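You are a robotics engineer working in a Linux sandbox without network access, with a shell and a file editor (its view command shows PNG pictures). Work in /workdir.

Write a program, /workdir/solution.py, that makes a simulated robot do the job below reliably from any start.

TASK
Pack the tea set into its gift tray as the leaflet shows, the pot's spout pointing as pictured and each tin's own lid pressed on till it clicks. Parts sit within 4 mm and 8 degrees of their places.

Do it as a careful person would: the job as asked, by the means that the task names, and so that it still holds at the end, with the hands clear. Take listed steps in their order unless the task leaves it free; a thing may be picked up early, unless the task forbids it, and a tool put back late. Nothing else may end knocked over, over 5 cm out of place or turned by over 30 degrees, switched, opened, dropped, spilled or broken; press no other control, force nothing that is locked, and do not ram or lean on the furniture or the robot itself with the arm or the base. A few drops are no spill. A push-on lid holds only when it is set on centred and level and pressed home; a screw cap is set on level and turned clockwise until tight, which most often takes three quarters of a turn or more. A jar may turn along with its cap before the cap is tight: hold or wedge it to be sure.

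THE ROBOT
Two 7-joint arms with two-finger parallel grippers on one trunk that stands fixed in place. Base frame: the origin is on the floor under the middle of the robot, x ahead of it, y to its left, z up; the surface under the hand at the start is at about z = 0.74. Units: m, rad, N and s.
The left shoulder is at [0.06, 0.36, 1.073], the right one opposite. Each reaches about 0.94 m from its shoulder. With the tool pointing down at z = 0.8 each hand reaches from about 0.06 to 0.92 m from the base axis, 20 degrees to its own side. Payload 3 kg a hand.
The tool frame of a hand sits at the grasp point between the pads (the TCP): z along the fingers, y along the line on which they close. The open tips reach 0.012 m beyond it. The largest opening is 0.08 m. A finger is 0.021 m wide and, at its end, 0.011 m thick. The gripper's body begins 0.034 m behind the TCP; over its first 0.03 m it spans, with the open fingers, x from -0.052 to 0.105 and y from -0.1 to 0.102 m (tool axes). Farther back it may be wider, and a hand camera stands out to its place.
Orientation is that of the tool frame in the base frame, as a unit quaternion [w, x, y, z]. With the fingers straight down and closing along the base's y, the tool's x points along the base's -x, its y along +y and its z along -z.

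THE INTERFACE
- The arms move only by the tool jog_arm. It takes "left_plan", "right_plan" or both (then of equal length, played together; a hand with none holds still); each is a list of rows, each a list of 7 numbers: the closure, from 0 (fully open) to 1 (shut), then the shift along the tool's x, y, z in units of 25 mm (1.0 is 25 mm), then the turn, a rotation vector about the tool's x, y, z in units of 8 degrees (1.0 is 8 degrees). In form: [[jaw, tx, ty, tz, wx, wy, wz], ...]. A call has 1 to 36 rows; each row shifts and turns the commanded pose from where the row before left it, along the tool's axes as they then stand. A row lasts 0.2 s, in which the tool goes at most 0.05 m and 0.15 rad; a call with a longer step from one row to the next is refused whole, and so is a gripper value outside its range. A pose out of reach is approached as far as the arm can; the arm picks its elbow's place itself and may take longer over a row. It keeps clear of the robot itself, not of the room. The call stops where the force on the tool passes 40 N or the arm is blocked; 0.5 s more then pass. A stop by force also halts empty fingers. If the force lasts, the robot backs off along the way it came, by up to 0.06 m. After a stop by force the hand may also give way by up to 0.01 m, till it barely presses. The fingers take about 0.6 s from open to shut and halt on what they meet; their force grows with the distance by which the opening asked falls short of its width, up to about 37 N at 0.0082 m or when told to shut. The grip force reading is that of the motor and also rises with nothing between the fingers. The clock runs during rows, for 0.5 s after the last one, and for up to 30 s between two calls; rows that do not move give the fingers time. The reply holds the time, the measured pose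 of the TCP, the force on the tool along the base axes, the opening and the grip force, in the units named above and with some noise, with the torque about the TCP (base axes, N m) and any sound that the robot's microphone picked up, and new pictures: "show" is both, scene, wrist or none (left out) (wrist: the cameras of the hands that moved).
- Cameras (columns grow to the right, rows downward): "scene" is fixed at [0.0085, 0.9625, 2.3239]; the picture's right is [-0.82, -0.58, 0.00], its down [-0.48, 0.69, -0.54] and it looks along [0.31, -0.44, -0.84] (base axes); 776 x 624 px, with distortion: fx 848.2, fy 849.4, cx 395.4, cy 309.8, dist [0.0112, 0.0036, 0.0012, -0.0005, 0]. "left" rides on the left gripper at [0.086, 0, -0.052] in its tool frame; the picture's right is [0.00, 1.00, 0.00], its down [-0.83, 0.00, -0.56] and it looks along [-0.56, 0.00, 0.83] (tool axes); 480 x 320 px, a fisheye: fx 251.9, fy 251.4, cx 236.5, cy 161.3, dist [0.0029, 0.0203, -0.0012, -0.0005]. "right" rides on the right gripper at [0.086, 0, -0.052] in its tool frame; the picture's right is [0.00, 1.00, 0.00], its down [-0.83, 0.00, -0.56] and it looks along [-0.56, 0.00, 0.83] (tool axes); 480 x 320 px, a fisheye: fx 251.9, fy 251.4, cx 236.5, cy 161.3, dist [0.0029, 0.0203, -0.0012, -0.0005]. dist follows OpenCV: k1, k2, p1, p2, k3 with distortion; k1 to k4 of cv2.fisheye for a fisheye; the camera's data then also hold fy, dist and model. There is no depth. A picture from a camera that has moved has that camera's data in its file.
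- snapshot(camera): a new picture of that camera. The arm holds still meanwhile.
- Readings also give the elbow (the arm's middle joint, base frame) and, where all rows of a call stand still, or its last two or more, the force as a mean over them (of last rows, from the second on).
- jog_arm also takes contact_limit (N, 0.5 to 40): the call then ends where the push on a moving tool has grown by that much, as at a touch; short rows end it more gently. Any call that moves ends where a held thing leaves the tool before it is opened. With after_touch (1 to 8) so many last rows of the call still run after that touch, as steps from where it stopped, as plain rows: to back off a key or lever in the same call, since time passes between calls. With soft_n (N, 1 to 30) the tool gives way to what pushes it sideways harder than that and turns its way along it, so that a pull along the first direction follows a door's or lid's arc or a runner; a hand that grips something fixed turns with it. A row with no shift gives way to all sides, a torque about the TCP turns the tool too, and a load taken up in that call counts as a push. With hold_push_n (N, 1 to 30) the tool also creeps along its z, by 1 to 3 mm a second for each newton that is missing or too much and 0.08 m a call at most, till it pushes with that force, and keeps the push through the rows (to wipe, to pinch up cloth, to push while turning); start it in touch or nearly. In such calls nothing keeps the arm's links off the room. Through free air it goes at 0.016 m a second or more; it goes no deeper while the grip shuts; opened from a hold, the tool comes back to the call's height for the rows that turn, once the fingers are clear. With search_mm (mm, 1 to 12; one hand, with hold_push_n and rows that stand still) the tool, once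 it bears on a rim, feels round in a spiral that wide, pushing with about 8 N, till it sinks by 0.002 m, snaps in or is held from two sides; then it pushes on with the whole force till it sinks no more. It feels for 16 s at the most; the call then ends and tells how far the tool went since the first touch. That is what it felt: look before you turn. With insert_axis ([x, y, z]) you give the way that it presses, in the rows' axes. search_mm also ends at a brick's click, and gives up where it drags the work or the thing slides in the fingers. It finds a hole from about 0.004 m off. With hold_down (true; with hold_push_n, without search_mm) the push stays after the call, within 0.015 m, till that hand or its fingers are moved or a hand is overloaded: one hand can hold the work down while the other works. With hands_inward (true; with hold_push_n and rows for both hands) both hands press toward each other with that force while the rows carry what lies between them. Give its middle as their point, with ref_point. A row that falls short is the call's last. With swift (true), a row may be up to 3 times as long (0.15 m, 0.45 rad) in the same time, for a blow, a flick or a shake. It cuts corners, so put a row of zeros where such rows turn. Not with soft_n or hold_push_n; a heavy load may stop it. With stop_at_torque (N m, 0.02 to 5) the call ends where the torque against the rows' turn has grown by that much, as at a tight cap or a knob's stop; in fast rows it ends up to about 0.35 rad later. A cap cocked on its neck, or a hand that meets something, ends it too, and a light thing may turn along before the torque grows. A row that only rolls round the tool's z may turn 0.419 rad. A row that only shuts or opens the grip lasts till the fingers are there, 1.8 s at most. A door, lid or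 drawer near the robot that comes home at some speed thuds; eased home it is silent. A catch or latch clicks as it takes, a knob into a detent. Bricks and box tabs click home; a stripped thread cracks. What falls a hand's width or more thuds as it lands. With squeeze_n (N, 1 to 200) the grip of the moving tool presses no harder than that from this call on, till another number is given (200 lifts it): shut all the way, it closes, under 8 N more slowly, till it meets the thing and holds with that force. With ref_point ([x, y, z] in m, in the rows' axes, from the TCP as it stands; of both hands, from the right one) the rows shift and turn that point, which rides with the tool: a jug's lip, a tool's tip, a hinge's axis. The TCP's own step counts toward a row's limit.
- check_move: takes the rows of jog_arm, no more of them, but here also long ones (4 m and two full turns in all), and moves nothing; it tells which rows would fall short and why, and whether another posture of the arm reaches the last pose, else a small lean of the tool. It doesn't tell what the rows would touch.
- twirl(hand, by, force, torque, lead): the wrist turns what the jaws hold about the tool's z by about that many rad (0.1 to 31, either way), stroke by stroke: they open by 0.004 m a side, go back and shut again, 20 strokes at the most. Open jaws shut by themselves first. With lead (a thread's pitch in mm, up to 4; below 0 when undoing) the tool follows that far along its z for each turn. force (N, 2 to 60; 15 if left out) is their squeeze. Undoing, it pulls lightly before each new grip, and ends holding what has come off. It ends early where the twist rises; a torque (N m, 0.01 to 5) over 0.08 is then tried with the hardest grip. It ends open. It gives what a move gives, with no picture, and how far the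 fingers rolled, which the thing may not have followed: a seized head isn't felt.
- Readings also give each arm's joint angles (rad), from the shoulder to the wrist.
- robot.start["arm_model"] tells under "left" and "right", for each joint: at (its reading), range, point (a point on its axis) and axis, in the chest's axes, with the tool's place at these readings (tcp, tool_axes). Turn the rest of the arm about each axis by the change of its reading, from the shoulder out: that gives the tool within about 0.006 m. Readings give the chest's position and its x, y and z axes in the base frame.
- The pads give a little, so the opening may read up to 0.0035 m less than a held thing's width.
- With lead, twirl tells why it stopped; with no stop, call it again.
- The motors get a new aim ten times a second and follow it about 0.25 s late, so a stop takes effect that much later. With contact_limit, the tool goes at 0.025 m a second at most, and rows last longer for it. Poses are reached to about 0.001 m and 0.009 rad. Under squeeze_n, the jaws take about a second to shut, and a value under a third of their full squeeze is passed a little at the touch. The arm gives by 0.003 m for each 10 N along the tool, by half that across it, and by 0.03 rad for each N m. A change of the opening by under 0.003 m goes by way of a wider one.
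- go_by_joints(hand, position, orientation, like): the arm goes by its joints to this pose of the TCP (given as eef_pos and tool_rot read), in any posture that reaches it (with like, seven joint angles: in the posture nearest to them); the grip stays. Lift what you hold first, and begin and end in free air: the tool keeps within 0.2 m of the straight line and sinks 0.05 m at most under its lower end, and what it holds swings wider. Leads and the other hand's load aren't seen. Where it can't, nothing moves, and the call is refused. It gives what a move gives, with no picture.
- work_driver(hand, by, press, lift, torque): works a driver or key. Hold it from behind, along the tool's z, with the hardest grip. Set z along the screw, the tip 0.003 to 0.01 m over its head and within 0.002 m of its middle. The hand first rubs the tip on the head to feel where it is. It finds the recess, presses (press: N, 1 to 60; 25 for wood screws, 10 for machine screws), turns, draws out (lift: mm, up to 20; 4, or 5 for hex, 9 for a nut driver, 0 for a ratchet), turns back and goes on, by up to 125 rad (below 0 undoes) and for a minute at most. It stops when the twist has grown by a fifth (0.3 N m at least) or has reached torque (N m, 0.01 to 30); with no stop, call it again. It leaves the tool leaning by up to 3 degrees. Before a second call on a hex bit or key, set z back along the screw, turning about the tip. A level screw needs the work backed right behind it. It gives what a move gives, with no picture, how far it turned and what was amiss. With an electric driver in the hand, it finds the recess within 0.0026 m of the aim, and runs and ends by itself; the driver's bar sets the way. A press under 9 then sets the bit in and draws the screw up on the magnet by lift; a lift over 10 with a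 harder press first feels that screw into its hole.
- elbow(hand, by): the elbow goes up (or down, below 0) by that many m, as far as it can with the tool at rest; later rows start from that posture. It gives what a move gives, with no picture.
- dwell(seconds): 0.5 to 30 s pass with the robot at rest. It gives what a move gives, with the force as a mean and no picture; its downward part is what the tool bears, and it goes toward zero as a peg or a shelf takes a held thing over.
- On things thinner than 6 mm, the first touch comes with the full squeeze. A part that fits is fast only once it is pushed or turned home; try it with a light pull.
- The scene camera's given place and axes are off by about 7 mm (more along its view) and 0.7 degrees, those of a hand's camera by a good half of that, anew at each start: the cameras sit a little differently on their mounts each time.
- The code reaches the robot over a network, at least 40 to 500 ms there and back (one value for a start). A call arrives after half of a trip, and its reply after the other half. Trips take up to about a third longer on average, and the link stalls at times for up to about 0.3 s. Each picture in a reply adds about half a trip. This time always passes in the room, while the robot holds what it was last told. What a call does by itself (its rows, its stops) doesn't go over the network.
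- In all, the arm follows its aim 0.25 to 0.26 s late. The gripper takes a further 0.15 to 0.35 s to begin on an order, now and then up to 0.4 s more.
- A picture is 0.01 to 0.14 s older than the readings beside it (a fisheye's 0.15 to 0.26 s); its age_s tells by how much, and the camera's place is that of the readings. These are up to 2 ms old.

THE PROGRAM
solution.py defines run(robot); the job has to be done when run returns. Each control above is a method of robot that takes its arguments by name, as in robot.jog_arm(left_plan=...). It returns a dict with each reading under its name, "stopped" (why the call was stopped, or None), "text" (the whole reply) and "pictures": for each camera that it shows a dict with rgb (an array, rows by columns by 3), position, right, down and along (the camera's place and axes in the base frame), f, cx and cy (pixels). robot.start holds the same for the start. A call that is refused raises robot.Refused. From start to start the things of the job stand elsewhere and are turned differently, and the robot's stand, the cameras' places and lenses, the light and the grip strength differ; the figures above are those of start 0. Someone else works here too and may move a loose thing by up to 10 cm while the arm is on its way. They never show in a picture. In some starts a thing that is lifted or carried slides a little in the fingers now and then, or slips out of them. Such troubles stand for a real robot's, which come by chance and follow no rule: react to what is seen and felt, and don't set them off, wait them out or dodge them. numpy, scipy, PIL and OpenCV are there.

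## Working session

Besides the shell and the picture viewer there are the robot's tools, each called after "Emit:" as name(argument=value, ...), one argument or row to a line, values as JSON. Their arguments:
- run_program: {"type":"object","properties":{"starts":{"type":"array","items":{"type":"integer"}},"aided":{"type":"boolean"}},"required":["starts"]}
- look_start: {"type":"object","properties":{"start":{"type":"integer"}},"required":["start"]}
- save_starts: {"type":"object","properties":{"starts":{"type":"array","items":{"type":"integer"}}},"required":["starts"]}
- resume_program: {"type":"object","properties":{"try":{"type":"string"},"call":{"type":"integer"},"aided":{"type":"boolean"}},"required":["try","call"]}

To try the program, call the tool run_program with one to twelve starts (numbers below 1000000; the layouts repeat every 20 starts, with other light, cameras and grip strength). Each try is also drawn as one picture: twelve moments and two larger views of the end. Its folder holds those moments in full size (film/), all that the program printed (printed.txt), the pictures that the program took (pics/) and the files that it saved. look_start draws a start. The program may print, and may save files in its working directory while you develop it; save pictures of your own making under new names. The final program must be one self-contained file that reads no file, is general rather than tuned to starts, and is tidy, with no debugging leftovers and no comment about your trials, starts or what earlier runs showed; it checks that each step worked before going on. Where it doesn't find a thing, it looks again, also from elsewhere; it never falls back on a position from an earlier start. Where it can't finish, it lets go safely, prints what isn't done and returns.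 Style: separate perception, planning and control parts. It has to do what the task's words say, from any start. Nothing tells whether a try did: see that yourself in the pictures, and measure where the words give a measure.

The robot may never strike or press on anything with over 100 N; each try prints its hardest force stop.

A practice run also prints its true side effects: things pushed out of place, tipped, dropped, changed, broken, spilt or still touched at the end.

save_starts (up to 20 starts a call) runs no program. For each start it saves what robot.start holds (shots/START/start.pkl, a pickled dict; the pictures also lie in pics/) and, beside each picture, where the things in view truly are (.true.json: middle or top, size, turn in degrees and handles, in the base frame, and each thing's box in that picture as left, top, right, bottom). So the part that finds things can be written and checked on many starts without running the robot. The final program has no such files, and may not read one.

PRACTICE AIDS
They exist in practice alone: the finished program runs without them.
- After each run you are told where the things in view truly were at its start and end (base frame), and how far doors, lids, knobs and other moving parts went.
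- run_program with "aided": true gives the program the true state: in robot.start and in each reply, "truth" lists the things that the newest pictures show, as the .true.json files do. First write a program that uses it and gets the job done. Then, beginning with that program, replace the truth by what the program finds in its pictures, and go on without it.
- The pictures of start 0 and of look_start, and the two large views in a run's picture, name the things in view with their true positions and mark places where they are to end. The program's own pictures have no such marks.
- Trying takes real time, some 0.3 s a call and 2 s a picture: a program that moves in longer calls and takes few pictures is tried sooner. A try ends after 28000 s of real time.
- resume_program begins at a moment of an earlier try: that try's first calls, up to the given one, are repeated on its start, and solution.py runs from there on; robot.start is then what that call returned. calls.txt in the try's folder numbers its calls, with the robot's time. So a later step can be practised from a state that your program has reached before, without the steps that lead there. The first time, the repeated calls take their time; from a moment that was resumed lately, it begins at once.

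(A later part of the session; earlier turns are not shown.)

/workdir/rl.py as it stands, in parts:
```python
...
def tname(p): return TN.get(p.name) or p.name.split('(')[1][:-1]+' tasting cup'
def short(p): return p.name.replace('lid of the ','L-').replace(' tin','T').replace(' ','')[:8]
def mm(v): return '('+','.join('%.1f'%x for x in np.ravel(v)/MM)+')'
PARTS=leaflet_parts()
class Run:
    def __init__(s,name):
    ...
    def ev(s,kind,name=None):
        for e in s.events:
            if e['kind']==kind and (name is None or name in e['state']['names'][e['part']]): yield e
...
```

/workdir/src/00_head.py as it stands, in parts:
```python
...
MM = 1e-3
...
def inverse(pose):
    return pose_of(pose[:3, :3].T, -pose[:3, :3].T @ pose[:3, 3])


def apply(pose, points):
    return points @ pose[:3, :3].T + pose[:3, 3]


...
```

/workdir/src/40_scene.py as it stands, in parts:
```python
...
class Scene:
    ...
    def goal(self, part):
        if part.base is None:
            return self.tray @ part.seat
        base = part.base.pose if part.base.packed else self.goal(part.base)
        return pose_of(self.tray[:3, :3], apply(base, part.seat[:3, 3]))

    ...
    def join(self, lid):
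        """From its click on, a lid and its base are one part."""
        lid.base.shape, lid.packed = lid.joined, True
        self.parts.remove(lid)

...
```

```bash
cd /workdir && cat > a27.py <<'E'
from rl import *
import re,collections
P=collections.defaultdict(list)
for d in sorted(glob.glob('runs/012_*')):
    r=Run(d[5:]); J=r.L['joints']; ev=r.events
    for k,e in enumerate(ev):
        if e['kind']!='held': continue
        name=e['state']['names'][e['part']]; p=next(p for p in PARTS if p.name==name)
        if p.base or k+1>=len(ev) or ev[k+1]['kind']!='track': continue
        V=r.L['views'][e['views'][0]]; tray=ev[k+1]['tray']; goal=tray@p.seat
        tt=[t for t in V['truth'] or [] if t['name']==tname(p)]
        if not tt: continue
        m=apply(e['pose'],p.shape.centre); t=min(tt,key=lambda t:np.linalg.norm(m-t['centre']))
        i=max(i for i,j in enumerate(J) if j[2]==V['hand'] and np.allclose(j[3],V['pose'],atol=1e-6))
        # lowest pose in next few calls
        nx=J[i+1:i+7]; low=None
        for a,b in zip(nx,nx[1:]):
            if b[3][2,3]>a[3][2,3]+.003 or b[6]>a[6]+.002: low=a[3]; break
        if low is None: continue
        est=low@inverse(V['pose'])@e['pose']; dz=(est[2,3]-goal[2,3])/MM
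        if dz>14: continue
        foot=(est[:3,3]-goal[:3,3])@tray[:3,:3]/MM; err=(np.array(t['centre'])-m)@tray[:3,:3]/MM
        P[name if 'cup' not in name else 'cup'].append((d[-3:],dz<4,foot[:2],err[:2],V['hand'][0]))
for n,v in P.items():
    ok=np.array([x[2] for x in v if x[1]]); print(n,'ok',len(ok),'est',ok.mean(0),ok.std(0),'true',np.mean([x[2]+x[3] for x in v if x[1]],0),np.std([x[2]+x[3] for x in v if x[1]],0))
    print('   fails:',' '.join('%s%s(%.1f,%.1f|%.1f,%.1f)'%(x[0],x[4],*x[2],*(x[2]+x[3])) for x in v if not x[1]))
E
python a27.py; cat src/33_tray.py
```

```text
pot ok 12 est [0.01 0.37] [1.19 0.82] true [-0.26  0.29] [1.41 0.86]
   fails: 
jug ok 14 est [-0.16  0.14] [0.81 0.66] true [-0.08  0.07] [0.93 1.  ]
   fails: 
red tin ok 12 est [ 0.15 -0.01] [0.55 0.82] true [0.01 0.2 ] [0.5  0.52]
   fails: 101r(0.1,0.6|-1.3,2.0) 102l(-0.3,0.1|-0.2,1.3) 102l(-0.3,-0.0|-0.2,0.9) 102l(0.2,0.8|-0.4,1.6) 110r(2.2,-0.4|1.9,-0.4) 110r(1.1,1.0|0.6,0.6) 110r(1.6,0.4|1.3,-1.0) 110r(0.3,0.2|0.2,-0.7) 110r(1.8,-0.9|1.9,-2.3) 110l(0.2,0.4|-0.2,0.2) 112l(-0.1,0.5|0.8,1.4) 113l(0.9,-1.0|1.3,-0.4) 113l(1.8,-0.6|2.0,-0.5) 113l(0.8,1.6|1.1,2.0) 113l(-0.4,-1.8|0.1,-1.5) 113l(1.2,-0.9|1.9,-0.9) 114r(-0.9,1.0|-1.7,1.1) 114r(-0.2,-0.2|-0.5,0.4) 114r(-0.8,2.1|-0.8,3.1) 114r(-1.7,-0.1|-2.0,0.9) 116r(-1.1,-0.4|-0.9,-1.3) 116r(-1.2,-0.5|-1.4,-0.9) 116r(-1.4,1.6|-1.9,1.4) 116r(-2.7,-0.3|-3.2,-0.8) 117l(0.4,0.9|0.1,1.0) 117l(0.7,1.2|1.0,1.1) 117l(1.3,2.1|0.7,2.3) 118l(-0.2,1.0|0.3,0.4) 118l(-0.2,0.3|0.2,0.1) 118l(-0.1,2.7|0.3,2.4)
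green tin ok 13 est [0.07 0.15] [0.7  0.97] true [0.02 0.21] [0.65 1.04]
   fails: 113r(-0.3,1.4|0.3,2.0) 113r(-0.5,0.6|0.0,0.8) 113r(-0.3,2.1|-0.0,2.8) 113r(-1.6,-0.5|-1.1,-0.0) 113r(1.2,0.2|1.2,1.1) 116l(0.6,1.0|0.0,1.0) 116l(0.7,0.7|0.1,0.2) 116l(1.3,0.3|0.6,0.6) 116l(0.9,1.3|0.4,1.4)
black tin ok 13 est [0.46 0.22] [0.68 0.74] true [0.34 0.28] [1.04 0.66]
   fails: 112r(2.2,-0.0|1.8,0.8) 112r(2.3,0.0|1.8,0.5) 114r(-0.9,0.7|0.4,0.8) 114r(-1.2,0.2|-1.1,0.6) 114r(-1.1,2.4|-0.3,2.8) 114r(-1.0,-0.6|-0.4,-0.8) 117l(-0.1,1.1|-0.7,0.6) 117l(0.4,0.1|-0.0,0.1) 117l(0.7,2.7|0.4,2.3) 117l(-0.8,0.6|-0.8,0.8) 117l(0.9,1.0|0.9,1.5) 117l(1.4,0.5|0.5,0.1) 117l(0.9,1.3|0.2,0.9) 117l(1.9,2.0|1.4,2.2) 118l(0.4,1.2|0.9,-0.1)
scoop ok 16 est [0.12 0.02] [1.14 0.83] true [-0.24  0.1 ] [0.81 0.73]
   fails: 109l(1.0,0.6|0.8,1.3) 109l(1.7,0.6|1.3,1.5) 109l(0.9,1.1|0.9,0.8) 116l(1.1,0.9|0.5,1.2) 116l(0.4,0.9|0.2,0.8) 116l(0.9,1.3|1.2,1.3) 119l(0.3,-0.2|1.0,0.0) 119l(0.2,-0.3|0.8,-0.0) 119l(0.0,1.1|1.3,0.9)
tortoise ok 16 est [0.14 0.49] [0.92 0.69] true [-0.86 -1.75] [2.46 6.71]
   fails: 110l(-1.1,1.0|-0.2,0.0) 113l(0.9,0.9|1.4,0.3) 116r(-0.7,-1.3|-0.0,-2.9) 116r(-1.1,-0.4|-1.4,-2.1) 116r(-1.3,0.8|-1.9,-0.5) 116r(-1.8,-1.3|-1.8,-2.3) 116r(0.0,-0.3|0.7,-0.7)
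cup ok 74 est [ 0.35 -0.05] [0.8  0.82] true [ 0.51 -0.33] [1.47 0.89]
   fails: 

# ======================================================================================
# Perception: the tray, which also serves to calibrate the cameras
# ======================================================================================

# The tray's frame lies in the middle of its top, x to the right and y to the back of the leaflet's top view.
TRAY_HALF = np.array([186.7, 109.6]) * MM
FELT_HALF = np.array([179.7, 102.8]) * MM
TRAY_TOP = 0.77
TRAY_THICKNESS = 18 * MM
BOARD_THICKNESS = 12 * MM
POCKETS = {  # x, y, radius in mm
    "pot": (-113.5, 55.4, 27.1), "jug": (-21.6, 63.3, 23.2), "tortoise": (-11.8, -5.9, 20.2),
    **{f"tin {i + 1}": (41.55 + 51.32 * i, 63.25, 20.0) for i in range(3)},
    **{f"cup {i + 1}": (57.27 * (i - 2.5), -69.0, 20.2) for i in range(6)}}
SLOT = (97.8, -4.3, 55.7, 14.7)  # x, y, half length, half width in mm
POCKET_DEPTH, SLOT_DEPTH = 11 * MM, 5 * MM


def tray_lines(feet):
    """The felt's border and the rims of the pockets with no foot in them, all in the tray's frame.

    Returns points, their outward directions, and whether each lies on the border.
    """
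    lines = []
    for side in radial(np.arange(0, 360, 90)):
        along = np.cross(UP, side)
        reach, length = abs(side[:2]) @ FELT_HALF, abs(along[:2]) @ FELT_HALF
        stops = np.arange(4 * MM - length, length - 4 * MM, 7 * MM)[:, None]
        lines.append((reach * side + 1.3 * MM * UP + stops * along, np.tile(side, (len(stops), 1))))
    on_border = sum(len(points) for points, _ in lines)
    ring = radial(np.arange(0, 360, 11.25))
    for x, y, radius in POCKETS.values():
        if all(np.linalg.norm(foot - (x * MM, y * MM, -POCKET_DEPTH)) > 8 * MM for foot in feet):
            lines.append((MM * (radius * ring + (x, y, 0)), ring))
    points, outward = map(np.concatenate, zip(*lines))
    return points, outward, np.arange(len(points)) < on_border


def tray_edges(view, tray, reach, parts=()):
    """Where the view shows the tray's lines: points, directions, pixels per metre, offsets in pixels and weights."""
    points, outward, border = tray_lines([apply(inverse(tray), part.pose[:3, 3]) for part in parts])
    points, outward = apply(tray, points), outward @ tray[:3, :3].T
    sight = unit(view.eye - points)
    directions = unit(np.cross(np.cross(UP, outward), sight))
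    pixels, normals, scale = view.across(points, directions)
    seen = view.sees(pixels) & (sight[:, 2] > 0.35) & ~hidden(points, view.eye, parts)
    brightening, steps = profiles(view.smooth[..., 0], pixels[seen], normals[seen], reach)
    reddening, _ = profiles(view.wine, pixels[seen], normals[seen], reach)
    change = np.where(border[seen, None], -reddening / 0.12, brightening / (0.05 * view.camera.grey[0]))
    offsets, strength = edge_offsets(change, steps, reach)
    return points[seen], directions[seen], scale[seen], offsets, 1.0 * (strength > 1)


def hidden(points, eye, solids):
    """Whether any of the solids stands between each point and the eye."""
    return np.any([np.zeros(len(points), bool), *(solid.hides(points, eye) for solid in solids)], axis=0)


def within(pose, half_size, points):
    """Whether points lie over the rectangle of that pose and half size."""
    return (abs((points[..., :2] - pose[:2, 3]) @ pose[:2, :2]) < half_size).all(-1)


@dataclass
class Felt:
    """The tray as something that hides what is sunk in it."""
    pose: np.ndarray

    def hides(self, points, _):
        return within(self.pose, TRAY_HALF, points) & (points[:, 2] < self.pose[2, 3] + MM)


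def fit_tray(views, tray, reaches, parts=(), firmness=1.0, calibrate=False):
    """Fits the level tray to its lines, and on request the mount of the views' camera as well.

    Returns the tray's pose and the share of the visible lines that agree with it, lengthwise and crosswise alike.
    """
    prior = firmness * np.r_[1e3, 1e3, 1e5, 1e3]
    stiffness = np.diag(np.r_[prior, np.repeat([1e5, 1e4] if calibrate else [1e14, 1e14], 3)])
    moved = np.zeros(4)
    for reach in reaches:
        rows, offsets, weights = [], [], []
        for view in views:
            points, directions, scale, offset, weight = tray_edges(view, tray, reach, parts)
            axes = -view.pose[:3, :3]
            rows.append(scale[:, None] * np.c_[directions, np.cross(points - tray[:3, 3], directions)[:, 2],
                                               directions @ axes, np.cross(points - view.eye, directions) @ axes])
            offsets.append(offset)
            weights.append(weight)
        rows, offsets, weights = map(np.concatenate, (rows, offsets, weights))
        step = robust_step(rows, offsets, weights, max(0.3, reach / 5), stiffness, np.r_[-prior * moved, np.zeros(6)])
        tray, moved = nudged(tray, np.r_[step[:3], 0, 0, step[3]], tray[:3, 3]), moved + step[:4]
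        if calibrate:
            views[0].camera.error = views[0].camera.error @ nudged(np.eye(4), step[4:], np.zeros(3))
    agreeing = weights * (abs(offsets - rows @ step) < 0.75 * reaches[-1])
    votes = unit(rows[:, :2] @ tray[:2, :2]) ** 2
    return tray, ((agreeing @ votes + 3) / (votes.sum(0) + 4)).min()


def spot_tray(views, headings):
    """The tray's rough pose from the patch of wine-red felt and its dark pockets, or None."""
    images = []
    for view in views:
        red, green, _ = np.moveaxis(np.log(view.smooth + 5), -1, 0)
        felt = (view.wine > np.percentile(view.wine, 25) + 0.4) & (red > green + 0.25)
        images.append(np.dstack([felt, red - cv2.blur(red, (61, 61))]).astype(np.float32))
    plan = Plan((0.55, 0.1), np.array([0.6, 0.9]), 4 * MM)
    mosaic, weight = plan.mosaic(views, images, TRAY_TOP)
    felt = ((mosaic[..., 0] - 0.5) * (weight > 0.02)).astype(np.float32)
    shade = (mosaic[..., 1] * mosaic[..., 0]).astype(np.float32)
    grid = np.moveaxis(np.mgrid[-62:63, -62:63], 0, -1) * plan.cell
    best, pose = 0.2, None
    for heading in headings:
        local = grid @ turn("z", heading)[:2, :2]
        inside = (abs(local) < TRAY_HALF).all(-1)
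        border = (abs(local) < TRAY_HALF + 0.02).all(-1) & ~inside
        pockets = np.any([np.hypot(*(local / MM - (x, y)).T).T < radius for x, y, radius in POCKETS.values()], 0)
        outline = inside / inside.sum() - 0.5 * border / border.sum()
        pattern = inside / inside.sum() - pockets / pockets.sum()
        score = cv2.filter2D(felt, -1, outline) + cv2.filter2D(shade, -1, pattern)
        if score.max() > best:
            best = score.max()
            pose = pose_of(turn("z", heading), (*plan.xy.reshape(-1, 2)[score.argmax()], TRAY_TOP))
    return pose


def board_grey(views, tray):
    """The colour that one camera's views give the grey board around the tray."""
    plan = Plan(tray[:3, 3], np.array([0.35, 0.35]), 8 * MM)
    local = abs(apply(inverse(tray), np.dstack([plan.xy, np.zeros(plan.shape)]))[..., :2])
    ring = (local < TRAY_HALF + (0.15, 0.03)).all(-1) & ~(local < TRAY_HALF + 0.02).all(-1)
    colours = []
    for view in views:
        pixels, weight = plan.lay(view, tray[2, 3] - TRAY_THICKNESS)
        colours.append(sample(view.smooth, pixels[ring & (weight > 0.15)]))
    return np.median(np.concatenate(colours), axis=0)
```

```bash
cd /workdir; ls; wc -l src/*; cat build.sh
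```

```text
a1.py
a10.py
a11.py
a12.py
a13.py
a14.py
a15.py
a16.py
a17.py
a18.py
a19.py
a2.py
a20.py
a21.py
a22.py
a23.py
a24.py
a25.py
a26.py
a27.py
a3.py
a4.py
a5.py
a6.py
a7.py
a8.py
a9.py
build.sh
cache
cal13.pkl
cal_dev.py
col1.py
col2.py
col3.py
coldata.py
colem.py
collect_tail.py
ctl_explore.py
dev.py
dev_tail.py
ed.py
ev1.py
ev2.py
geo.py
lib.py
montage.py
pics
prof.py
rl.py
runs
sh1.py
sh2.py
shape_dev.py
shots
solution.py
src
src_bak1
src_bak2
src_bak3
src_bak4
start0
t1.py
t10.py
t2.py
t3.py
t4.py
t5.py
t6.py
t7.py
t8.py
t9.py
v
    88 src/00_head.py
    68 src/15_colour.py
   175 src/20_shapes.py
    71 src/25_set.py
   178 src/30_view.py
   138 src/33_tray.py
   271 src/35_fit.py
    40 src/37_leaflet.py
   245 src/40_scene.py
   112 src/50_kin.py
    73 src/52_room.py
   208 src/55_moves.py
   242 src/70_arm.py
   160 src/80_scout.py
   260 src/85_job.py
  2329 total
#!/bin/bash
# build.sh [dev]  -> solution.py
cd /workdir; cat src/*.py > solution.py; [ "$1" = dev ] && cat dev_tail.py >> solution.py; [ -n "$2" ] && cat $2 >> solution.py
python -c "exec(open('/workdir/solution.py').read(),{'__name__':'s'})" && wc -l solution.py
```

```bash
cd /workdir; cat src/00_head* src/15_colour* src/20_shapes* src/25_set*
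```

```text
"""Packs the tea set into its gift tray in the order and the arrangement of the leaflet.

Perception  fits solid models of the tray and the parts to the pictures of the hand cameras.
Planning    picks a hand and a grasp that clear the surroundings at both ends of a move.
Control     carries the moves out and checks each of them by sight and by touch.

Lengths are in metres unless a name or a comment says mm. Poses are 4x4 matrices in the base frame.
"""
import itertools
from collections import Counter
from contextlib import suppress
from dataclasses import dataclass, field
from functools import cached_property

import cv2
import numpy as np
from scipy import ndimage
from scipy.linalg import block_diag
from scipy.spatial import ConvexHull
from scipy.spatial.transform import Rotation

MM = 1e-3
UP = np.array([0.0, 0.0, 1.0])
HANDS = ("left", "right")


# ======================================================================================
# Geometry
# ======================================================================================

def unit(v):
    return v / (np.linalg.norm(v, axis=-1, keepdims=True) + 1e-12)


def turn(axis, degrees):
    """Rotation matrix about 'x', 'y', 'z' or a unit vector."""
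    if isinstance(axis, str):
        axis = np.eye(3)["xyz".index(axis)]
    return Rotation.from_rotvec(np.radians(degrees) * np.asarray(axis)).as_matrix()


def pose_of(rotation=np.eye(3), position=(0, 0, 0)):
    pose = np.eye(4)
    pose[:3, :3], pose[:3, 3] = rotation, position
    return pose


def inverse(pose):
    return pose_of(pose[:3, :3].T, -pose[:3, :3].T @ pose[:3, 3])


def apply(pose, points):
    return points @ pose[:3, :3].T + pose[:3, 3]


def shifted(pose, by):
    return pose_of(pose[:3, :3], pose[:3, 3] + by)


def nudged(pose, step, pivot):
    """The pose shifted by step[:3] and turned by the rotation vector step[3:] about the pivot."""
    rotation = Rotation.from_rotvec(step[3:]).as_matrix()
    return pose_of(rotation @ pose[:3, :3], pivot + step[:3] + rotation @ (pose[:3, 3] - pivot))


def angle_between(a, b):
    return np.degrees(np.arccos(np.clip(unit(a) @ unit(b), -1, 1)))


def tilt_of(pose):
    return angle_between(pose[:3, 2], UP)


def heading_of(vector):
    return np.degrees(np.arctan2(vector[..., 1], vector[..., 0]))


def wrapped(degrees, period=360.0):
    return (degrees + period / 2) % period - period / 2


def swing(a, b):
    """The smallest rotation that takes direction a to direction b."""
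    axis = np.cross(a, b)
    if np.linalg.norm(axis) < 1e-9:
        axis = np.cross(a, [0.6, 0.8, 0.0])
    return turn(unit(axis), angle_between(a, b))



# ======================================================================================
# Perception: colours
# ======================================================================================

# Colours are judged against the grey board, on logarithmic scales. A material has a few typical looks: hue (degrees),
# saturation, its spread along and across that hue, brightness, its spread, and how common the look is.
MATERIALS = {
    "board": [(147, 0.01, 0.018, 0.014, 0.10, 0.20, 0.94),
              (-56, 0.03, 0.026, 0.022, -0.37, 0.22, 0.03)],
    "wood": [(-57, 0.39, 0.035, 0.018, 0.23, 0.19, 0.59),
             (-57, 0.42, 0.029, 0.016, 0.13, 0.20, 0.38)],
    "felt": [(1, 0.63, 0.045, 0.021, -0.36, 0.20, 0.80),
             (4, 0.48, 0.054, 0.022, -0.95, 0.26, 0.15)],
    "celadon": [(-142, 0.35, 0.052, 0.022, -0.35, 0.29, 0.60),
                (-135, 0.24, 0.042, 0.043, 0.00, 0.26, 0.35)],
    "white": [(-60, 0.06, 0.024, 0.014, 0.33, 0.26, 0.59),
              (-61, 0.09, 0.024, 0.015, -0.14, 0.27, 0.39),
              (-56, 0.18, 0.046, 0.018, 0.16, 0.26, 0.02)],
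    "blue": [(113, 0.32, 0.121, 0.048, -0.37, 0.32, 0.53),
             (128, 0.69, 0.079, 0.041, -0.88, 0.30, 0.40)],
    "clay": [(-25, 0.53, 0.038, 0.026, -0.34, 0.21, 0.50),
             (-23, 0.47, 0.045, 0.019, -0.21, 0.22, 0.38),
             (-19, 0.36, 0.064, 0.019, -0.13, 0.28, 0.10)],
    "hollow": [(-18, 0.81, 0.180, 0.067, -1.65, 0.38, 0.90)],
    "cream": [(-66, 0.24, 0.038, 0.017, 0.18, 0.24, 0.61),
              (-65, 0.33, 0.035, 0.019, -0.18, 0.23, 0.26),
              (-67, 0.42, 0.050, 0.018, -0.59, 0.22, 0.13)],
    "steel": [(-57, 0.18, 0.044, 0.018, 0.00, 0.22, 0.73),
              (-73, 0.12, 0.027, 0.051, 0.17, 0.32, 0.17),
              (-32, 0.26, 0.059, 0.057, -0.08, 0.23, 0.07)],
    "red": [(-7, 1.11, 0.075, 0.031, -0.36, 0.22, 0.51),
            (-5, 0.89, 0.115, 0.029, -0.37, 0.32, 0.23),
            (-13, 0.80, 0.224, 0.061, -0.46, 0.24, 0.20)],
    "green": [(-150, 0.69, 0.061, 0.026, -0.49, 0.24, 0.53),
              (-143, 0.53, 0.078, 0.060, -0.60, 0.27, 0.28),
              (-129, 0.31, 0.090, 0.083, -0.45, 0.29, 0.14)],
    "black": [(18, 0.04, 0.029, 0.028, -0.84, 0.29, 0.59),
              (-30, 0.09, 0.050, 0.028, -0.91, 0.23, 0.24),
              (-50, 0.21, 0.088, 0.025, -0.76, 0.31, 0.16)],
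    "bamboo": [(-65, 0.65, 0.056, 0.018, -0.12, 0.18, 0.64),
               (-63, 0.54, 0.054, 0.018, 0.02, 0.18, 0.35)],
    "brown": [(-17, 0.16, 0.036, 0.020, -0.46, 0.30, 0.56),
              (-24, 0.21, 0.033, 0.026, -0.57, 0.26, 0.43)]}
MATERIAL_INDEX = {name: index for index, name in enumerate(MATERIALS)}
LOOK_ALIKES = [  # in glare or shade, the first may pass for the second; how much that counts
    ("steel", "white", 0.7), ("white", "steel", 0.5), ("cream", "steel", 0.3), ("green", "celadon", 0.3),
    ("red", "felt", 0.25), ("red", "hollow", 0.7), ("hollow", "clay", 0.6), ("hollow", "red", 0.6),
    ("clay", "hollow", 0.7), ("black", "brown", 0.3)]


def material_shares(balanced):
    """For each material an image of how likely (0 to 255) each pixel shows it; 'balanced' is 1 on the board."""
    red, green, blue = np.moveaxis(np.log(balanced + 0.06), -1, 0)
    a, b, brightness = red - green, blue - green, np.log(balanced.mean(-1) + 0.06)
    odds = np.zeros((len(MATERIALS), *a.shape), np.float32)
    for layer, looks in zip(odds, MATERIALS.values()):
        for hue, saturation, along, across, bright, spread, weight in looks:
            cos, sin = np.cos(np.radians(hue), dtype=np.float32), np.sin(np.radians(hue), dtype=np.float32)
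            distance = (((a * cos + b * sin - saturation) / along) ** 2 + ((b * cos - a * sin) / across) ** 2
                        + ((brightness - bright) / spread) ** 2)
            layer += np.square(np.square(1 / (1 + distance / 5))) * (weight / (along * across * spread))
    odds[:3] *= 2.5  # the ground fills most of a picture
    shares, total = odds.copy(), odds.sum(0) + 2
    for material, alike, weight in LOOK_ALIKES:
        shares[MATERIAL_INDEX[material]] += weight * odds[MATERIAL_INDEX[alike]]
    return (shares * (255 / total)).astype(np.uint8)

# ======================================================================================
# Perception: solid models
# ======================================================================================

@dataclass
class Patch:
    """A grid of surface points (mm) with their outward normals and their materials."""
    points: np.ndarray
    normals: np.ndarray
    materials: np.ndarray

    def __post_init__(self):
        self.materials = np.broadcast_to(self.materials, self.points.shape[:2]).astype(object)


@dataclass
class Seam:
    """Points (mm) where a material ends, the surface's normals there, and the directions out of the material."""
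    points: np.ndarray
    normals: np.ndarray
    across: np.ndarray
    material: str


def resampled(outline, spacing=2.0, sharp=40.0):
    """Points along a 2D outline, its normals to the right, and the number of each point's segment.

    Normals blend across gentle bends; a sharp corner is listed once for each of its sides.
    """
    outline = np.asarray(outline, float)
    steps = np.diff(outline, axis=0)
    flat = unit(steps) @ [[0, -1], [1, 0]]
    points, normals, segments = [], [], []
    for i, step in enumerate(steps):
        ends = [unit(flat[i] + flat[j]) if 0 <= j < len(flat) and angle_between(flat[i], flat[j]) < sharp
                else flat[i] for j in (i - 1, i + 1)]
        for t in np.linspace(0, 1, 1 + int(np.ceil(np.linalg.norm(step) / spacing))):
            point, normal = outline[i] + t * step, unit((1 - t) * ends[0] + t * ends[1])
            if t > 0 or not normals or not np.allclose(normal, normals[-1]):
                points.append(point)
                normals.append(normal)
                segments.append(i)
    return np.array(points), np.array(normals), segments


def lathe(*sections, sides=48):
    """A body of revolution from (material, [(radius, height), ...]) sections that join end to end."""
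    outline = [point for _, points in sections for point in points]
    materials = [material for material, points in sections for _ in points][1:]
    points, normals, segments = resampled(outline)
    angles = np.linspace(0, 2 * np.pi, sides + 1)

    def spun(rz):
        return np.stack(np.broadcast_arrays(rz[:, :1] * np.cos(angles), rz[:, :1] * np.sin(angles), rz[:, 1:]), -1)
    return Patch(spun(points), spun(normals), [[materials[i]] for i in segments])


def tube(material, path, heading=0.0):
    """A round limb along (reach, height, radius) points in the upright plane of that heading."""
    path = np.asarray(path, float)
    run = np.r_[0, np.cumsum(np.linalg.norm(np.diff(path[:, :2], axis=0), axis=1))]
    stops = np.linspace(0, run[-1], 2 + int(run[-1] / 1.5))
    reach, height, radius = (np.interp(stops, run, column) for column in path.T)
    spine = np.stack([reach, 0 * reach, height], -1)
    along = unit(np.gradient(spine, axis=0))
    angles = np.linspace(0, 2 * np.pi, 13)[:, None]
    normals = np.cos(angles) * [0, 1, 0] + np.sin(angles) * np.cross(along, [0, 1, 0])[:, None]
    points = spine[:, None] + radius[:, None, None] * normals
    points = np.concatenate([points, points[-1:], spine[-1] + 0 * points[-1:]])
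    normals = np.concatenate([normals, along[-1] + 0 * normals[:2]])
    return Patch(points @ turn("z", heading).T, normals @ turn("z", heading).T, material)


def channel(material, outline, length):
    """A bar along x with that (y, z) cross-section."""
    section, across, _ = resampled(outline, spacing=3.0)
    xs = length / 2 * np.r_[-1, np.linspace(-1, 1, 28), 1]
    points = np.stack(np.broadcast_arrays(xs, section[:, :1], section[:, 1:]), -1)
    normals = np.stack(np.broadcast_arrays(0 * xs, across[:, :1], across[:, 1:]), -1)
    normals[:, 0], normals[:, -1] = (-1, 0, 0), (1, 0, 0)
    return Patch(points, normals, material)


def with_lip(patch, start, reach, width):
    """The vessel with a pouring lip drawn out towards -x above the height 'start'."""
    x, y, z = np.moveaxis(patch.points, -1, 0)
    share = np.clip((z - start) / (z.max() - start), 0, 1) ** 2 * np.exp(-(np.degrees(np.arctan2(y, -x)) / width) ** 2)
    points = patch.points + share[..., None] * reach * unit(patch.points * [1, 1, 0])
    around = unit(np.gradient(points, axis=1))
    normals = unit(patch.normals - around * (patch.normals * around).sum(-1, keepdims=True))
    return Patch(points, normals, patch.materials)


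class Shape:
    """A part's surface, in a frame with the origin under its foot and z along its axis.

    'grips' lists where the pads may bear, the best first: the height, and how far beyond the TCP that lies (mm).
    'period' is the turn about z after which it looks the same again, or None if it is round.
    'is_tin' tells that it bears labels, and that it may also be gripped by its two ends.
    """

    def __init__(self, patches, grips, period=None, seams=(), is_tin=False):
        self.grips, self.period, self.seams, self.is_tin = np.array(grips) * MM, period, seams, is_tin
        self.points = np.concatenate([p.points.reshape(-1, 3) for p in patches]) * MM
        self.normals = np.concatenate([p.normals.reshape(-1, 3) for p in patches])
        self.materials = np.array([MATERIAL_INDEX[name] for p in patches for name in p.materials.ravel()])
        self.height = self.points[:, 2].max()
        self.centre = UP * self.height / 2
        self.reach = np.linalg.norm(self.points - self.centre, axis=1).max()
        self.long = self.reach > 3 * self.height
        self.links = self._links(patches)
        self._fill(patches)
        cells = np.round(self.points / (3 * MM) + self.normals * 0.3).astype(int)
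        self.sparse = np.unique(cells, axis=0, return_index=True)[1]
        self.sparse = self.sparse[np.argsort(self.sparse * 0.618034 % 1)]
        self.cloud = self.points[self.sparse]
        self.hull = np.unique(ConvexHull(self.cloud[:300]).equations.round(5), axis=0)

    @staticmethod
    def _links(patches):
        """Index pairs of neighbouring grid points."""
        links, first = [], 0
        for patch in patches:
            rows, columns = patch.points.shape[:2]
            index = first + np.arange(rows * columns).reshape(rows, columns)
            links += [np.c_[index[:-1].ravel(), index[1:].ravel()], np.c_[index[:, :-1].ravel(), index[:, 1:].ravel()]]
            first += index.size
        return np.concatenate(links).T

    def _fill(self, patches):
        """Marks the 1 mm cells that the surface runs through."""
        self.corner = np.floor(self.points.min(0) / MM) - 2
        self.cells = np.zeros((np.ceil(self.points.max(0) / MM) - self.corner + 3).astype(int), bool)
        for patch in patches:
            fine = cv2.resize(patch.points, None, fx=7, fy=5, interpolation=cv2.INTER_LINEAR)
            self.cells[tuple(np.round(fine.reshape(-1, 3) - self.corner).astype(int).T)] = True

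    def blocks(self, points, eye):
        """Whether the surface lies between each point and the eye (all in the shape's frame)."""
        rays = unit(eye - points)
        nearest = ((self.centre - points) * rays).sum(1)
        first = np.maximum(nearest - self.reach, 0)
        steps = np.arange(0, 2 * self.reach / MM, 1.2, dtype=np.float32)
        start = ((points + rays * first[:, None]) / MM - self.corner + 0.5).astype(np.float32)
        index = 0
        for axis, size in enumerate(self.cells.shape):
            along = start[:, axis, None] + rays[:, axis, None].astype(np.float32) * steps
            index = index * size + np.clip(along.astype(np.int32), 0, size - 1)
        return self.cells.ravel()[index].any(1)

    def outline(self, eye):
        """The visible contour: its points, their outward directions across the line of sight, and materials."""
        facing = (self.normals * (eye - self.points)).sum(1)
        front = facing > 0
        a, b = self.links[:, front[self.links[0]] != front[self.links[1]]]
        t = (facing[a] / (facing[a] - facing[b]))[:, None]
        points = self.points[a] * (1 - t) + self.points[b] * t
        directions = unit(self.normals[a] * (1 - t) + self.normals[b] * t)
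        materials, normals = self.materials[np.where(front[a], a, b)], directions
        for seam in self.seams:
            sight = unit(eye - seam.points * MM)
            seen = (sight * seam.normals).sum(1) > 0.25
            points = np.r_[points, seam.points[seen] * MM]
            directions = np.r_[directions, unit(np.cross(sight, np.cross(seam.across, seam.normals)))[seen]]
            normals = np.r_[normals, seam.normals[seen]]
            materials = np.r_[materials, np.full(seen.sum(), MATERIAL_INDEX[seam.material])]
        seen = ~self.blocks(points + 1.3 * MM * normals, eye)
        return points[seen], directions[seen], materials[seen]

    def face(self, eye, count=200):
        """A sample of the visible surface points and their materials."""
        index = self.sparse[(self.normals[self.sparse] * unit(eye - self.cloud)).sum(1) > 0.3][:count]
        index = index[~self.blocks(self.points[index] + 1.3 * MM * self.normals[index], eye)]
        return self.points[index], self.materials[index]


def radial(degrees):
    angles = np.radians(degrees)
    return np.stack([np.cos(angles), np.sin(angles), 0 * angles], -1)


TIN_RADIUS, LABEL_SPAN = 18.4, 41  # mm, and degrees to either side of the tin's y axis


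def tin_shape(colour, closed=False):
    """A coloured can with a bare neck and two opposite labels, which have the colour of the neck."""
    neck = [(colour, [(16.9, 35)]), ("steel", [(16.9, 42.6), (15.9, 44), (0, 44)])]
    lid = [(colour, [(18.6, 36.5), (18.6, 48.1), (17.5, 49.2), (0, 49.2)])]
    body = lathe((colour, [(0, 0), (17.7, 0), (TIN_RADIUS, 0.7), (TIN_RADIUS, 35)]), *(lid if closed else neck))
    x, y, z = np.moveaxis(body.points, -1, 0)
    body.materials[(abs(y) > abs(x) * 1.1) & (z > 13) & (z < 31.5)] = "steel"
    ring = radial(np.arange(0, 360, 5))
    sides = np.repeat(radial(np.array([90, 90, 270, 270]) + LABEL_SPAN * np.array([-1, 1, -1, 1])), 7, axis=0)
    away = np.cross(UP, sides) * np.repeat([-1, 1, -1, 1], 7)[:, None]
    seams = [Seam(TIN_RADIUS * sides + np.tile(np.linspace(15, 29.5, 7), 4)[:, None] * UP, sides, away, "steel")]
    if not closed:
        seams.append(Seam(16.9 * ring + 35 * UP, ring + UP, np.tile(UP, (len(ring), 1)), colour))
    return Shape([body], grips=[(28, 5), (31, 0), (28, 8), (14, 7)], period=180, seams=seams, is_tin=True)


def tin_lid_shape(colour):
    body = lathe((colour, [(0, 11.2), (17.2, 11.2), (17.2, 0), (18.6, 0), (18.6, 11.6), (17.5, 12.7), (0, 12.7)]))
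    return Shape([body], grips=[(8, 7), (9, 9), (5, 8)])


def cup_shape(colour):
    body = lathe((colour, [(0, 0), (11.2, 0), (11.5, 3), (15.3, 7), (18.9, 13), (21.3, 22), (22, 26), (23.3, 31.5),
                           (22.7, 32.8), (21, 32.8), (19.9, 31.6), (18.5, 22), (16.5, 13), (11, 6), (0, 4.5)]))
    return Shape([body], grips=[(30, 1), (27, 5), (22, 6)])


def pot_shape():
    body = lathe(("clay", [(0, 0), (16.4, 0), (20.9, 5), (25, 12), (27.3, 20), (26.6, 29), (23.1, 36.7), (16.9, 42.4),
                           (15.4, 42.4)]), ("hollow", [(15.4, 40), (25, 24), (14, 3), (0, 3)]))
    spout = tube("clay", [(27, 20.2, 4.9), (36.8, 26.4, 4.5), (40.6, 34, 3.7), (46.4, 40.4, 2.9)], 180)
    handle = tube("clay", [(25, 34.5, 2.5), (35, 34.4, 2.5), (42.6, 32, 2.5), (44.6, 26.5, 2.5), (41.5, 21.9, 2.5),
                           (35, 19.1, 2.5), (27, 17.5, 2.5)])
    return Shape([body, spout, handle], grips=[(24, 4)], period=360)


def pot_lid_shape():
    body = lathe(("clay", [(0, 0), (12.3, 0), (13.3, 1), (13.3, 7), (19, 7), (19.1, 8.6), (12.9, 11.1), (5.2, 13.6),
                           (5.3, 17), (5.7, 22.4), (3.7, 23.5), (0, 24.8)]))
    return Shape([body], grips=[(19, 9), (21, 9), (8, 8)])


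def jug_shape():
    body = lathe(("cream", [(0, 0), (16.1, 0), (18.7, 5), (21.5, 13), (22.9, 23), (21.4, 33), (19.9, 42), (21.1, 50.7),
                            (20.5, 51.7), (18.7, 51.7), (18.1, 50.7), (17.8, 44), (20, 22), (13, 4), (0, 3)]), sides=72)
    return Shape([with_lip(body, start=42, reach=3.7, width=17)], grips=[(26, 5), (32, 4)], period=360)


def tortoise_shape():
    body = lathe(("brown", [(0, 0), (18.2, 0), (18.2, 13.2), (9, 13.2), (9, 17.3), (13.5, 17.3), (13.5, 21), (11.1, 26),
                            (6.3, 30), (0, 31.7)]))
    head = tube("brown", [(11, 18.7, 4), (17.7, 24.4, 2.9)], -90)
    legs = [tube("brown", [(10, 17.1, 2.4), (17.2, 13.7, 2.4)], heading) for heading in (43, 137, -43, -137)]
    return Shape([body, head, *legs], grips=[(20, 8), (21, 9), (8, 8)], period=360)


def scoop_shape():
    half = [(4.3, 0), (9.8, 3.5), (12, 8), (12.9, 12.6), (10.1, 12.6), (9.3, 8), (7.5, 4.5), (3, 2.5)]
    body = channel("bamboo", [(0, 0), *half, *[(-y, z) for y, z in reversed(half)], (0, 0)], 108)
    return Shape([body], grips=[(11.5, 7), (6, 8)], period=180)
```

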